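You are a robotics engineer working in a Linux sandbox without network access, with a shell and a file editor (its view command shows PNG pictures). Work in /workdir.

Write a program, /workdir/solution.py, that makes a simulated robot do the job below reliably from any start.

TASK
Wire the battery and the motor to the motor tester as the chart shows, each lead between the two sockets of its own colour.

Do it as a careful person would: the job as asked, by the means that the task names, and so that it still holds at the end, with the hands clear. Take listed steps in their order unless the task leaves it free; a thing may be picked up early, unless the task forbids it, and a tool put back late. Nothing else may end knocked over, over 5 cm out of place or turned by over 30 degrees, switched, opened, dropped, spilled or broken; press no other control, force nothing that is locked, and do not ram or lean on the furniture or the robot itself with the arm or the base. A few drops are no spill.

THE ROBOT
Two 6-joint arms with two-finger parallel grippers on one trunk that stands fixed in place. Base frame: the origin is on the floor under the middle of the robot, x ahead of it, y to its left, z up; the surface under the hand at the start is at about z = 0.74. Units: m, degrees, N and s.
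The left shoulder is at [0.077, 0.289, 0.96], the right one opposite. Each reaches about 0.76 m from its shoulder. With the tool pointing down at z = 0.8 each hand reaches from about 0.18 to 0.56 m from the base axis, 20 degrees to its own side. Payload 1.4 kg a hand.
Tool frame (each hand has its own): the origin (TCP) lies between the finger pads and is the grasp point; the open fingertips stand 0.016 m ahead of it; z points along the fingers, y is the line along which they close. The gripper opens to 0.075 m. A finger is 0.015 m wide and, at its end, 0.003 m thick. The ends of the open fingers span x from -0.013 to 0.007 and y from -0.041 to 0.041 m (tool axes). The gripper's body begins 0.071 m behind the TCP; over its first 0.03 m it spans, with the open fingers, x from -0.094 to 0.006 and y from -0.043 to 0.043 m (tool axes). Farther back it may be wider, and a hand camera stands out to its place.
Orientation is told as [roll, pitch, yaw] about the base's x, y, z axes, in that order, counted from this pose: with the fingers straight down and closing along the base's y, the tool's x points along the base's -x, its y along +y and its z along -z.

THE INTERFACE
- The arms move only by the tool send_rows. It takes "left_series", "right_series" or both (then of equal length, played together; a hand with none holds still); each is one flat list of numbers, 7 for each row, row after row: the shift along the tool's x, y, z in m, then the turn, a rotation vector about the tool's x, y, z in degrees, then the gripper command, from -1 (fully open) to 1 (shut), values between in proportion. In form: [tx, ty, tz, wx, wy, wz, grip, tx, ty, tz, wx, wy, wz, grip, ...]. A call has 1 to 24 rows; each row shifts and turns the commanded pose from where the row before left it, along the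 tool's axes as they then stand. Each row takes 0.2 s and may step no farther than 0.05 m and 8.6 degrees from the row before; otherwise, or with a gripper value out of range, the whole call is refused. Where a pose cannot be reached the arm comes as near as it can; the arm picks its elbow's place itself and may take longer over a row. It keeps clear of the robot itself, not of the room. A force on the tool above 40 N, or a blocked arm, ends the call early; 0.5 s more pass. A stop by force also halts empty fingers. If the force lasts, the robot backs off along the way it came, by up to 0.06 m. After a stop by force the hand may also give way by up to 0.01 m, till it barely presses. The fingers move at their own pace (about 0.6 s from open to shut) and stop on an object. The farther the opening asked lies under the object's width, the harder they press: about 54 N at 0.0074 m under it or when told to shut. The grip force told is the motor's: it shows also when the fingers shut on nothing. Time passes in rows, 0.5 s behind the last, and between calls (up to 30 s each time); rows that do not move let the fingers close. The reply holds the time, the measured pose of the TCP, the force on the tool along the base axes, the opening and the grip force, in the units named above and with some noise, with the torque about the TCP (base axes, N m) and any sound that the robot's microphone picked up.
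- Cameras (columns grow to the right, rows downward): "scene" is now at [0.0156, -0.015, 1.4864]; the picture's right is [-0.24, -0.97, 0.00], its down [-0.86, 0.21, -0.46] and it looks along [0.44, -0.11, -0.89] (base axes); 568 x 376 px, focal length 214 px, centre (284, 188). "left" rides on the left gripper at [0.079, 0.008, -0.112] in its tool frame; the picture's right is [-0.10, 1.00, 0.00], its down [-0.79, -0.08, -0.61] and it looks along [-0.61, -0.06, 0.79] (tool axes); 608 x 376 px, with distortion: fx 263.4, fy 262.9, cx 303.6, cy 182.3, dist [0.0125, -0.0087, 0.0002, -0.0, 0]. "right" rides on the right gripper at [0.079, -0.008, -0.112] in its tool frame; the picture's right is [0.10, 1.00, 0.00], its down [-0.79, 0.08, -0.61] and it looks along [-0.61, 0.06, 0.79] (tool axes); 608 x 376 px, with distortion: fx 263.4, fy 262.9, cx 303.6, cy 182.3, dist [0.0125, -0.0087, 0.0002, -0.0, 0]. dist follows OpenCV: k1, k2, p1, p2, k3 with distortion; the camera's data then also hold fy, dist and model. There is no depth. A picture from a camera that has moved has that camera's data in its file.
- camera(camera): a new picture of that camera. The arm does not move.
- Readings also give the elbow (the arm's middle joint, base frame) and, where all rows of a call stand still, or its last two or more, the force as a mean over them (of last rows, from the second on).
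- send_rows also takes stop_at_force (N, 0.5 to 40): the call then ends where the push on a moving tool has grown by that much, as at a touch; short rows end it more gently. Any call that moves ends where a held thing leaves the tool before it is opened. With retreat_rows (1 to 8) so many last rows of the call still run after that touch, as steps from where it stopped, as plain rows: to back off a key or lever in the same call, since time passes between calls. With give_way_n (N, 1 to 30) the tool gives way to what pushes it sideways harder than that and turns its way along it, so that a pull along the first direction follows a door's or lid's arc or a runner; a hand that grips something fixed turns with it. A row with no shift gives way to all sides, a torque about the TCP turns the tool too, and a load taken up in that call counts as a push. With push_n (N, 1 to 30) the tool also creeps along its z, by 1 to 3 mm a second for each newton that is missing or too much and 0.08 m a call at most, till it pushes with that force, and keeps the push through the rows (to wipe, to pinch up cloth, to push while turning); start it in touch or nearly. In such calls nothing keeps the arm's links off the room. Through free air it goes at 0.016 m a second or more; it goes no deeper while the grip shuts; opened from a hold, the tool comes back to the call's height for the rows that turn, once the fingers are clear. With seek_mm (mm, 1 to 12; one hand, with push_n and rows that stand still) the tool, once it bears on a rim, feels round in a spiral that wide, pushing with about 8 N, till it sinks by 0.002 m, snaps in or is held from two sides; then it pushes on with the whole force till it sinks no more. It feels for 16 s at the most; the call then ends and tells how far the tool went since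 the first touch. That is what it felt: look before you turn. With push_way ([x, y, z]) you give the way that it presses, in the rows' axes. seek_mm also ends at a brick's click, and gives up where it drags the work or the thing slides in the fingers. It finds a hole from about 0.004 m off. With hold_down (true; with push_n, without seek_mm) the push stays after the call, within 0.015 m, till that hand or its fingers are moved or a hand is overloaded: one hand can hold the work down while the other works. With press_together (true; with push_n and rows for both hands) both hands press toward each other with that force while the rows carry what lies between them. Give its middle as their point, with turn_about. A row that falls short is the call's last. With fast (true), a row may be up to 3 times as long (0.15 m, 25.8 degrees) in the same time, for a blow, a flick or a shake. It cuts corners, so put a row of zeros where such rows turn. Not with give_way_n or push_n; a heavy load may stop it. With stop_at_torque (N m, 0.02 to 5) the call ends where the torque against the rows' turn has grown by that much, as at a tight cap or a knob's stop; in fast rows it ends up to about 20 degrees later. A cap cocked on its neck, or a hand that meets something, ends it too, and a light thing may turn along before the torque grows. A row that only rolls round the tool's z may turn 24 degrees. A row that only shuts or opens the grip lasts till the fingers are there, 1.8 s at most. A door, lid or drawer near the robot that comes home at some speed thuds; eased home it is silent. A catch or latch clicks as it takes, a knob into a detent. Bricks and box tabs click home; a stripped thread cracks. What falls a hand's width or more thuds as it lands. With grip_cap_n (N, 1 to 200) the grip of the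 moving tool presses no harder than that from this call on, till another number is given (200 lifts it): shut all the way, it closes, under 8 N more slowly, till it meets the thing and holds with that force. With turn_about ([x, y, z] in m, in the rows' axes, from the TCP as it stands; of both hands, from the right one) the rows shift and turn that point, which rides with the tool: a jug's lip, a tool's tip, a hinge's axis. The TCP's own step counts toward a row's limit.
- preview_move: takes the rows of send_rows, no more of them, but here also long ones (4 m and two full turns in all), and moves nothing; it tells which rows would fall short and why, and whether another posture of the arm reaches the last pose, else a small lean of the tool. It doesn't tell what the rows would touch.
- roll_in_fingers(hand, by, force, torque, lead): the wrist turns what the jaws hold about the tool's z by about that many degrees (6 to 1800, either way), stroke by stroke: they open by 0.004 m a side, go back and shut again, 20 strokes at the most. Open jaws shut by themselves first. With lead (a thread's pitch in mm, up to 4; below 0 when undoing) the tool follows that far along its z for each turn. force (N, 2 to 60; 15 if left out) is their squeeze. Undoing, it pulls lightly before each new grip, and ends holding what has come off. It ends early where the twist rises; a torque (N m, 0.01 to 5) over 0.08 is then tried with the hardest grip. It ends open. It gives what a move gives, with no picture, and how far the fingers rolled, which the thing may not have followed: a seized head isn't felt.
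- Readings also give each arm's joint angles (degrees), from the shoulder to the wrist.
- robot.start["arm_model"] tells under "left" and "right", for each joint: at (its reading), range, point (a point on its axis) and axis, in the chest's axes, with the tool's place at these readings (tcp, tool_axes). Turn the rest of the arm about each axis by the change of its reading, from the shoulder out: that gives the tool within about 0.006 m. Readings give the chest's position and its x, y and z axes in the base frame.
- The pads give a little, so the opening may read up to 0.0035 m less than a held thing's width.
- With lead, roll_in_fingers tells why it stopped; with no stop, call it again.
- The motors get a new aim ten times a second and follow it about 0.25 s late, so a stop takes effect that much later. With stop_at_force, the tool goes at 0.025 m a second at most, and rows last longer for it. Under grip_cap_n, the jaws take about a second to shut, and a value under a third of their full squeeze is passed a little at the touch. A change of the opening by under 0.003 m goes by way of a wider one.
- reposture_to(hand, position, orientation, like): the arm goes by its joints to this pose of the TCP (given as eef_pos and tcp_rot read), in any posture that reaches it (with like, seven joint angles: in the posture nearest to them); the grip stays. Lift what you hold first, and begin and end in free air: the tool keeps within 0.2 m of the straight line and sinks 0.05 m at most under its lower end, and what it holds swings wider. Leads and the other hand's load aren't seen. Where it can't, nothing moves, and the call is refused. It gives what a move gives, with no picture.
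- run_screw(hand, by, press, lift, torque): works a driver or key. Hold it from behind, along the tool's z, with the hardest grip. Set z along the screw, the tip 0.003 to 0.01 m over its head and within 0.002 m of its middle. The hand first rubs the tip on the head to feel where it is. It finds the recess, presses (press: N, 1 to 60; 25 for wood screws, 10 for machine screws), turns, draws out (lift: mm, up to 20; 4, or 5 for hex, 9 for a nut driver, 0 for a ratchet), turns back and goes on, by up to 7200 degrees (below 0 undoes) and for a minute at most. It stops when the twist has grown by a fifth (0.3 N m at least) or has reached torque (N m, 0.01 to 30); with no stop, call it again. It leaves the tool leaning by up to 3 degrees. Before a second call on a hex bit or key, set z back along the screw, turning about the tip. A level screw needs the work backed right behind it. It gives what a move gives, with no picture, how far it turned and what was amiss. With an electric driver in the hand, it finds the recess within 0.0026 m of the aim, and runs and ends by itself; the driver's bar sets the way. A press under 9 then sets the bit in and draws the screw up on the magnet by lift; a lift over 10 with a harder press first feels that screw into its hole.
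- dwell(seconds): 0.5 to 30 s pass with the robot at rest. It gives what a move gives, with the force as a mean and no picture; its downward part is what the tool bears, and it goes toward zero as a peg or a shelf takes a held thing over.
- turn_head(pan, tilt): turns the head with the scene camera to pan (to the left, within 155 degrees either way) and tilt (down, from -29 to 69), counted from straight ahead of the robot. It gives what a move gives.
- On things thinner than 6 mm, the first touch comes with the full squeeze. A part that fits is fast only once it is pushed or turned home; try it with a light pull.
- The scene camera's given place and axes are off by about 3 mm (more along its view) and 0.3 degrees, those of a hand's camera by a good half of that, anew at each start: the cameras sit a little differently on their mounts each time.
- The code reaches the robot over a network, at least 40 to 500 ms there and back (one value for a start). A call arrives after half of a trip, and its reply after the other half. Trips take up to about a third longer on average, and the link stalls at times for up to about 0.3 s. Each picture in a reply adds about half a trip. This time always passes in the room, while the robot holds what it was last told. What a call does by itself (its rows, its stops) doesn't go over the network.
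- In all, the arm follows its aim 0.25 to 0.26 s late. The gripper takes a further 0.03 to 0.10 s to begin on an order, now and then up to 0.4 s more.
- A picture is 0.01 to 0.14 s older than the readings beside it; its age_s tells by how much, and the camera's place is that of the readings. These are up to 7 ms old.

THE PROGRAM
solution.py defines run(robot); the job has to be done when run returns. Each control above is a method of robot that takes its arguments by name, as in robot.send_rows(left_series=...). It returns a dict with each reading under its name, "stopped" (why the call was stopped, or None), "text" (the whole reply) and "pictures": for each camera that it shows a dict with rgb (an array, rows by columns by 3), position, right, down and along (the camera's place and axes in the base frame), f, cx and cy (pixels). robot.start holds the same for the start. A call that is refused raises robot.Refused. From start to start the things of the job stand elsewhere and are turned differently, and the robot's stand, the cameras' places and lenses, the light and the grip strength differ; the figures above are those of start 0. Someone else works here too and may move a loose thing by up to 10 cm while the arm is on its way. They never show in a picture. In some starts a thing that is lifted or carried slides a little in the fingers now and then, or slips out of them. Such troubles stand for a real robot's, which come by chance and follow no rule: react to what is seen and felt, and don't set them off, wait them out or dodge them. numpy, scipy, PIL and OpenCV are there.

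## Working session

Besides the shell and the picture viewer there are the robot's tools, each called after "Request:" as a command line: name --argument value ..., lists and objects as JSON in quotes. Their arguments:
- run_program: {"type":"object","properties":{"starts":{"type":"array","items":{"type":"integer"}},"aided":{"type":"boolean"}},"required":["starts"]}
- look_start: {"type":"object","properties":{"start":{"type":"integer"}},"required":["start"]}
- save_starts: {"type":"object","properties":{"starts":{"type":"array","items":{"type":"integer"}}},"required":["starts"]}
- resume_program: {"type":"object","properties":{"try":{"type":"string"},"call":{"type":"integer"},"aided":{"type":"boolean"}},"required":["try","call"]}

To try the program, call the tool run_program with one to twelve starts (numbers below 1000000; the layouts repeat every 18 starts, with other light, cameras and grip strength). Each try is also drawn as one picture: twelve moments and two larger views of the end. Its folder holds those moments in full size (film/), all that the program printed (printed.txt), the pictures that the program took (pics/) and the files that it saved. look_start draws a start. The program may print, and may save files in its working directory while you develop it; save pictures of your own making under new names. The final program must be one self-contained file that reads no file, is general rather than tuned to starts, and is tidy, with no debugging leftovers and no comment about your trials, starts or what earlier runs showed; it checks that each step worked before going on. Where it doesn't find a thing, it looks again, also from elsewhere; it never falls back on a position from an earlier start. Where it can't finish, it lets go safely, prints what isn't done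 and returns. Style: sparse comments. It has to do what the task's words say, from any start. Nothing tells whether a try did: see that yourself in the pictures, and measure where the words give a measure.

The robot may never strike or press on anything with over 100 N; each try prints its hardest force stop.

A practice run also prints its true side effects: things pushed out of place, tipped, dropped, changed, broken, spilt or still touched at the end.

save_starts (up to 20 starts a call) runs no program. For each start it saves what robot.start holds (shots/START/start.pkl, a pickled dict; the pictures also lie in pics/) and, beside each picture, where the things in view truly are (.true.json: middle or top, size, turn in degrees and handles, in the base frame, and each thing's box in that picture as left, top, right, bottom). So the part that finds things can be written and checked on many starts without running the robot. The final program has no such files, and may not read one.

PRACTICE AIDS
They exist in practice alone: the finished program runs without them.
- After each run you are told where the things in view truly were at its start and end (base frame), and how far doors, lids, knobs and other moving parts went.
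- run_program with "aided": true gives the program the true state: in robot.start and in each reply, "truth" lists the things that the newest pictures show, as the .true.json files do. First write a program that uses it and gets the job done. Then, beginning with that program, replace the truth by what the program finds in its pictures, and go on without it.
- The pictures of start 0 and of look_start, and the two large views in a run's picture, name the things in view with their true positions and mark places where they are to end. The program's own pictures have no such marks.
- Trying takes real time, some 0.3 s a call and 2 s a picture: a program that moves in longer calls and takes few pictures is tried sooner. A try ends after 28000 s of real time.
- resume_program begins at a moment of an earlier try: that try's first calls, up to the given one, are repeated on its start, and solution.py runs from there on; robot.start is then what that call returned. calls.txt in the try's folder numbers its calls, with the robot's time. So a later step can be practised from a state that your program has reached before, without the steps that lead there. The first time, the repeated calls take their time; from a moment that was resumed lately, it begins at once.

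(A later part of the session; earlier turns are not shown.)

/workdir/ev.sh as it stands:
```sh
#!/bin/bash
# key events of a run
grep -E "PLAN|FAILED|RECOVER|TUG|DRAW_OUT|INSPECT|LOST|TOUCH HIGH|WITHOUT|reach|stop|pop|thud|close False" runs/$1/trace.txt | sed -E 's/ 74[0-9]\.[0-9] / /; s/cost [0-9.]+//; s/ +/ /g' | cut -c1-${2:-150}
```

View /workdir/v/m.png

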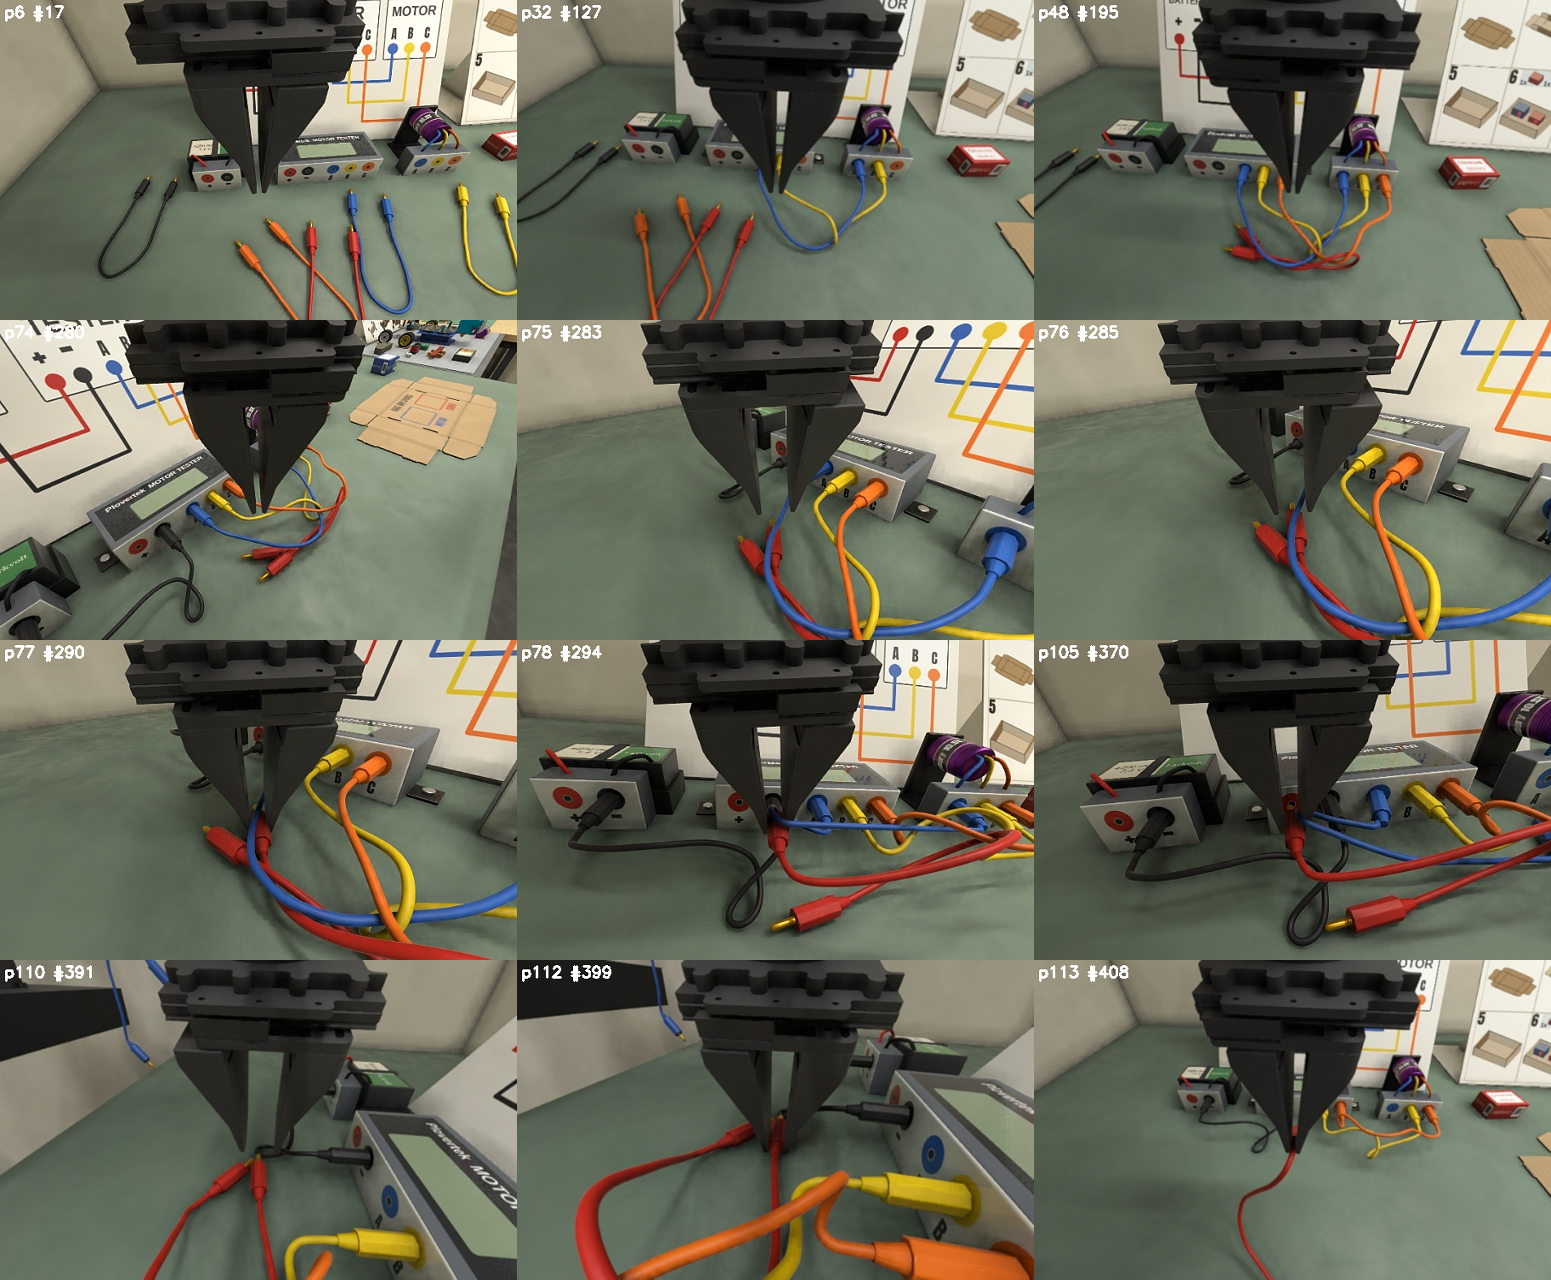

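```bash
cd /workdir; for s in 2 4 5 6 8; do echo == $s; ./ev.sh 015_start$s 200 | sed -E 's/ (bla|red|blu|yel|ora)\[.*//; s/ p-?[0-9]\.[0-9]\)/)/g; s/lean //; s/ t=[0-9]+//; s/PLAN //; s/^ ?#[0-9]+ //' | cut -c1-90 | tr '\n' '|'; echo; done
```

```text
== 2
p5 right red (422 -43 y11) 20 tester|p11 left red (443 -95 y-7) 20 battery|p17 right yellow (424 -127 y17) 20 tester|p25 right yellow (471 -159 y-3) 20 motor|p31 left black (406 147 y34) 20 battery|p38 RECOVER black|p39 left black (439 101 y38) 20 tester|p40 PICK FAILED h 49.6|p40 left black (439 102 y40) 20 tester|left ['stopped in row 18 (left hand): the arm was blocked; the commanded pose is now the m|left ['stopped in row 14 (left hand): the arm was blocked; the commanded pose is now the m|left ['heard: pop'] [1.9, 7.9, 3.2]|left ['stopped in row 21 (left hand): the arm was blocked; the commanded pose is now the m|left ['stopped in row 9 (left hand): the arm was blocked; the commanded pose is now the me|p54 PLUG_IN FAILED ('tester', 'black')|p55 INSPECT 5|p59 right black (390 -67 y-38) 20 tester|p60 PICK FAILED h 45.9|p60 right black (394 -81 y-39) 20 tester|p61 PICK FAILED h 47.1|p61 RECOVER red|p62 right red (378 11 y90) 32 battery|p63 PICK FAILED h 46.3|p63 right orange (334 -46 y22 p12.3) 20 tester|p70 right orange (337 -18 y88) 20 motor|p72 TOUCH HIGH 4.6|p72 PICK FAILED h 4.6|p73 right orange (337 -18 y88) 20 motor|p81 right red (380 10 y84 p18.1) 32 battery|p85 PLUG_IN FAILED ('battery', 'red')|p86 left black (339 32 y-98) 20 tester|p93 right red (447 32 y113) 26 battery|p101 right blue (342 -172 y-37) 20 motor|p108 right blue (369 -244 y46) 20 tester|p113 INSPECT 10|
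== 4
p6 left orange (419 115 y-25) 20 tester|p12 right orange (417 132 y42) 20 motor|p13 PICK FAILED h 50.1|p13 right orange (433 167 y41) 26 motor|p14 PICK FAILED h 45.0|p14 left black (315 199 y1) 20 battery|left ["left hand out of reach, approached as far as the arm can: row 1 (row 1: the arm wou|p22 left black (334 127 y-60) 20 tester|p26 PLUG_IN FAILED ('tester', 'black')|p27 right orange (424 118 y39) 20 motor|p28 PICK FAILED h 47.6|p28 left black (382 117 y-42) 20 tester|p34 right yellow (314 -103 y0) 20 tester|right ["right hand out of reach, approached as far as the arm can: row 2 (row 2: the arm w|p40 left yellow (330 -134 y-88) 32 motor|p46 right orange (423 121 y38) 20 motor|p52 left red (347 61 y-15) 20 tester|p58 left red (346 13 y-72) 20 battery|p65 right blue (386 29 y-17) 20 motor|p69 PLUG_IN FAILED ('motor', 'blue')|p70 right blue (401 77 y-13) 20 tester|p71 PICK FAILED h 48.0|p71 right blue (381 47 y-30) 20 tester|p72 PICK FAILED h 47.0|p72 right blue (392 58 y1) 20 tester|p76 PLUG_IN FAILED ('tester', 'blue')|p77 right blue (381 82 y4) 20 tester|p84 RECOVER blue|p85 INSPECT 2|p87 DRAW_OUT ('tester', 'blue')|right ['heard: pop'] [-0.9, -2.0, 1.2]|p93 RECOVER blue|p94 INSPECT 2|p96 DRAW_OUT ('tester', 'blue')|right ['heard: pop'] [-1.3, -2.0, 0.1]|p102 right blue (302 161 y97) 20 motor|p107 INSPECT 10|
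== 5
p7 left blue (310 39 y-8) 8 None RELAY (342 60 746.0 y0)|p11 left blue (341 60 y-8) 20 tester|p17 left blue (313 -14 y-69) 20 motor|p25 left yellow (329 -65 y-11) 20 tester|p32 left yellow (317 -70 y-71) 20 motor|p38 left orange (351 170 y-8) 20 tester|p44 left orange (345 196 y47) 20 motor|p50 left black (354 329 y-17) 20 battery|p60 left black (369 371 y40) 20 tester|p66 left red (308 84 y-8) 8 None RELAY (338 302 746.0 y0)|p70 left red (285 230 y-72) 20 tester|p76 left red (312 250 y108) -4 None RELAY (337 327 746.0 y0)|p78 TOUCH HIGH 4.0|p78 PICK FAILED h 4.0|p79 left red (313 250 y110) -4 None RELAY (337 303 746.0 y0)|p83 RECOVER red|p84 RECOVER red|p85 INSPECT 2|p87 DRAW_OUT ('tester', 'red')|left ['heard: pop'] [2.1, -1.2, 0.6]|p93 RECOVER red|p94 left red (269 229 y135) -4 back None RELAY (337 350 746.0 y70)|p98 left red (333 300 y78 p22.8) 20 battery|p106 INSPECT 10|
== 6
p7 left blue (480 28 y23) 20 tester|p13 right blue (488 -20 y-15) 20 motor|p20 right yellow (481 -111 y34) 20 motor|p27 RECOVER yellow|p28 left orange (491 135 y29) 20 tester|p35 right orange (459 155 y54) 26 motor|p41 left black (434 261 y-35) 20 battery|p52 left black (476 307 y34) 20 tester|p58 RECOVER yellow|p59 RECOVER yellow|p60 RECOVER yellow|p61 RECOVER yellow|p62 RECOVER yellow|p63 RECOVER yellow|p64 RECOVER yellow|p65 RECOVER red|p66 left red (392 46 y-10) 20 tester|p72 left red (435 60 y-79) 20 battery|p79 RECOVER yellow|p80 INSPECT 2|p84 DRAW_OUT ('motor', 'yellow')|right ['heard: pop'] [-0.3, -1.2, -0.2]|right ['right hand out of reach, approached as far as the arm can: row 17 (row 17: joint 4|p89 right yellow (297 -11 y125) 20 tester|p94 INSPECT 10|
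== 8
p6 right blue (338 45 y-2) 20 tester|p13 right blue (378 -35 y-38) 20 motor|p19 right yellow (344 -73 y-3 p26.5) 20 motor|p21 TOUCH HIGH 6.7|p21 PICK FAILED h 6.7|p22 right orange (394 120 y6) 20 tester|p28 right orange (384 161 y44) 20 motor|p34 left black (309 261 y-12) -4 None RELAY (348 230 746.0 y0)|p38 left black (336 199 y2) 20 tester|p44 left black (342 226 y60) 20 battery|p48 PLUG_IN FAILED ('battery', 'black')|p49 left black (378 234 y25) 20 battery|p55 left yellow (355 -118 y8) 20 motor|p61 left yellow (370 -64 y10) 20 tester|p62 PICK FAILED h 46.7|p62 RECOVER yellow|p63 INSPECT 2|p65 DRAW_OUT ('motor', 'yellow')|right ['heard: pop'] [3.0, -0.3, 0.9]|p70 left yellow (332 -181 y-107) 20 tester|p72 TOUCH HIGH 3.9|p72 PICK FAILED h 3.9|p73 RECOVER yellow|p74 INSPECT 2|p76 DRAW_OUT ('motor', 'yellow')|right ['heard: pop'] [2.2, 0.1, 1.0]|p81 left yellow (325 -182 y-111) 20 tester|p83 TOUCH HIGH 5.3|p83 PICK FAILED h 5.3|p84 RECOVER yellow|p85 INSPECT 2|p87 DRAW_OUT ('motor', 'yellow')|right ['heard: pop'] [1.4, -0.1, 0.0]|p93 left yellow (321 -180 y-114) 20 tester|p101 left red (326 88 y-37) 20 tester|p102 PICK FAILED h 49.3|p102 left red (317 77 y-20) 8 None RELAY (344 257 746.0 y0)|p103 PICK FAILED h 45.3|p103 left red (325 88 y-37) 20 tester|p104 PICK FAILED h 47.6|p104 RECOVER red|p105 TUG red|p107 left red (315 10 y-17) 8 None RELAY (344 258 746.0 y0)|p109 TOUCH HIGH 3.6|p109 PICK FAILED h 3.6|p110 left red (328 24 y-30) 20 battery|p111 PICK FAILED h 47.0|p111 left red (316 8 y-18) 8 None RELAY (344 258 746.0 y0)|p115 left red (285 181 y-76) 20 tester|p121 left red (308 197 y120) 8 back None RELAY (343 306 746.0 y70)|p125 left red (337 219 y87 p17.5) 20 battery|p129 PLUG_IN FAILED ('battery', 'red')|p130 left red (347 216 y50 p20.0) 20 battery|p131 PICK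 FAILED h 46.2|p131 left red (347 216 y50 p21.3) 20 battery|p133 TOUCH HIGH 4.6|p133 PICK FAILED h 4.6|p134 left red (348 215 y50 p19.5) 20 battery|p136 TOUCH HIGH 4.2|p136 PICK FAILED h 4.2|p137 RECOVER red|p138 INSPECT 2|p140 DRAW_OUT ('tester', 'red')|left ['heard: pop'] [-1.1, 0.5, -0.7]|p145 left red (302 195 y118) 8 back None RELAY (343 306 746.0 y70)|p149 left red (338 267 y65 p17.3) 20 battery|p155 INSPECT 10|
```

```bash
cd /workdir; for s in 3 7 10 11 12 13; do echo == $s; ./ev.sh 015_start$s 200 | head -28| sed -E 's/ (bla|red|blu|yel|ora)\[.*//; s/ p-?[0-9]\.[0-9]\)/)/g; s/lean //; s/ t=[0-9]+//; s/PLAN //; s/^ ?#[0-9]+ //' | cut -c1-90 | tr '\n' '|'; echo; done
```

```text
== 3
p6 right blue (439 -13 y-16) 20 tester|p13 right blue (438 -72 y-19) 20 motor|p16 LOST in carry 0.0001|p17 right blue (436 -73 y-27) 20 motor|p24 right yellow (392 -164 y-33) 20 motor|p31 right yellow (454 -105 y14) 20 tester|p37 right orange (417 63 y4) 20 tester|p44 right orange (411 96 y53) 20 motor|p51 right red (360 6 y20) 20 tester|p57 left red (382 -48 y-41 p18.6) 20 battery|p58 PICK FAILED h 48.1|p58 left red (385 -51 y-46) 20 battery|p60 PICK FAILED h 18.7|p60 RECOVER red|p61 INSPECT 2|p63 DRAW_OUT ('tester', 'red')|left ['heard: pop'] [-0.7, 0.5, -0.3]|p68 left red (437 117 y73) 20 battery|p75 left black (299 156 y-8) -4 None RELAY (390 225 746.0 y0)|p77 TOUCH HIGH 4.5|p77 PICK FAILED h 4.5|p78 left black (308 203 y-10) -4 None RELAY (390 225 746.0 y0)|p80 TOUCH HIGH 5.4|p80 PICK FAILED h 5.4|p81 left black (306 205 y-10) -4 None RELAY (390 225 746.0 y0)|p83 TOUCH HIGH 5.3|p83 PICK FAILED h 5.3|p84 left black (297 157 y-10) -4 None RELAY (390 225 746.0 y0)|
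== 7
p5 right blue (422 -157 y-7) 20 motor|p11 right blue (435 -106 y29) 20 tester|p17 right orange (387 72 y32) 20 tester|p23 right orange (371 54 y74) 20 motor|p29 left black (429 124 y8) 20 battery|p36 left black (445 194 y25) 20 tester|p43 left red (408 -13 y-24) 20 battery|p49 left red (372 7 y-71) 20 tester|p55 right yellow (316 -180 y-2) 8 None RELAY (396 -35 746.0 y0)|p59 right yellow (338 -112 y-62 p21.1) 20 tester|p65 right yellow (419 -1 y74 p16.8) 20 motor|p67 TOUCH HIGH 9.4|p67 PICK FAILED h 9.4|p67 right yellow (419 -1 y75 p17.8) 20 motor|p73 INSPECT 10|
== 10
p5 right blue (357 -124 y-13) 20 tester|p12 right blue (356 -190 y-48) 20 motor|p19 right yellow (382 -245 y-34) 20 motor|p21 PICK FAILED h 19.6|p21 right yellow (353 -285 y-35) 20 motor|p27 right orange (387 -4 y10) 20 tester|p34 right orange (335 18 y58) 20 motor|p41 right black (360 95 y-0) 20 battery|p48 right yellow (407 -240 y-10) 20 tester|p49 PICK FAILED h 47.8|p49 right black (373 156 y39) 20 tester|p55 right yellow (407 -240 y-10) 20 tester|p56 PICK FAILED h 49.4|p56 left red (326 -40 y-4) 20 tester|p63 left red (364 -129 y-44) 20 battery|p64 PICK FAILED h 47.1|p64 left red (364 -130 y-44) 20 battery|p72 RECOVER yellow|p73 RECOVER yellow|p74 RECOVER yellow|p75 RECOVER yellow|p76 INSPECT 2|p78 DRAW_OUT ('motor', 'yellow')|right ['heard: pop'] [0.6, -0.2, 0.0]|p83 right yellow (314 -339 y-105) 20 tester|p88 INSPECT 10|
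== 11
p5 right blue (416 -27 y-11) 20 motor|p6 PICK FAILED h 44.4|p6 right blue (417 -5 y-11) 20 motor|p8 TOUCH HIGH 3.5|p8 PICK FAILED h 3.5|p9 left red (404 117 y-11) 20 tester|p15 left red (395 71 y-45) 20 battery|p22 left blue (419 30 y-6) 20 tester|p28 left blue (412 -14 y-42) 20 motor|p34 left yellow (368 -89 y19) 20 motor|p41 left yellow (409 -155 y-35) 20 tester|p47 left orange (346 214 y8) 20 tester|p53 right orange (372 122 y90) 20 motor|p80 PLUG_IN FAILED ('motor', 'orange')|p81 right orange (366 -122 y-52) 20 motor|p89 left black (378 299 y6 p22.0) 20 battery|p90 PICK FAILED h 47.2|p90 left black (383 299 y-25) 20 battery|p98 left black (419 356 y29) 20 tester|p107 INSPECT 10|
== 12
p5 right blue (373 -173 y2) 20 tester|p11 right blue (378 -221 y-61) 20 motor|p17 right yellow (393 -267 y8) 20 tester|p23 right yellow (385 -268 y-61) 20 motor|p29 right orange (349 39 y-22) 20 tester|p35 right orange (367 -15 y69) 20 motor|p42 left red (411 -59 y-17) 20 battery|p49 left red (380 -54 y-66) 20 tester|p55 RECOVER black|p56 left black (313 104 y-33) 20 battery|p62 left black (385 163 y56) 20 tester|p69 INSPECT 10|
== 13
p5 right blue (389 -174 y2) 20 tester|p11 right blue (403 -218 y-54) 20 motor|p17 right orange (347 -19 y-8) 20 tester|p23 right orange (395 39 y73) 20 motor|p29 left red (421 -78 y20) 20 battery|p37 right black (308 67 y95) 20 battery|p38 PICK FAILED h 39.4|p38 RECOVER red|p39 right yellow (333 -290 y32) 20 motor|p45 right yellow (321 -183 y89 p13.8) 20 tester|p72 PLUG_IN FAILED ('tester', 'yellow')|p73 left red (387 -26 y-66) 20 tester|p80 right yellow (406 -126 y53) 20 tester|p84 PLUG_IN FAILED ('tester', 'yellow')|p85 right yellow (374 -118 y39) 20 tester|p92 right black (385 -75 y92) 20 tester|p98 right black (285 -122 y144) 20 battery|p105 INSPECT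 10|
```

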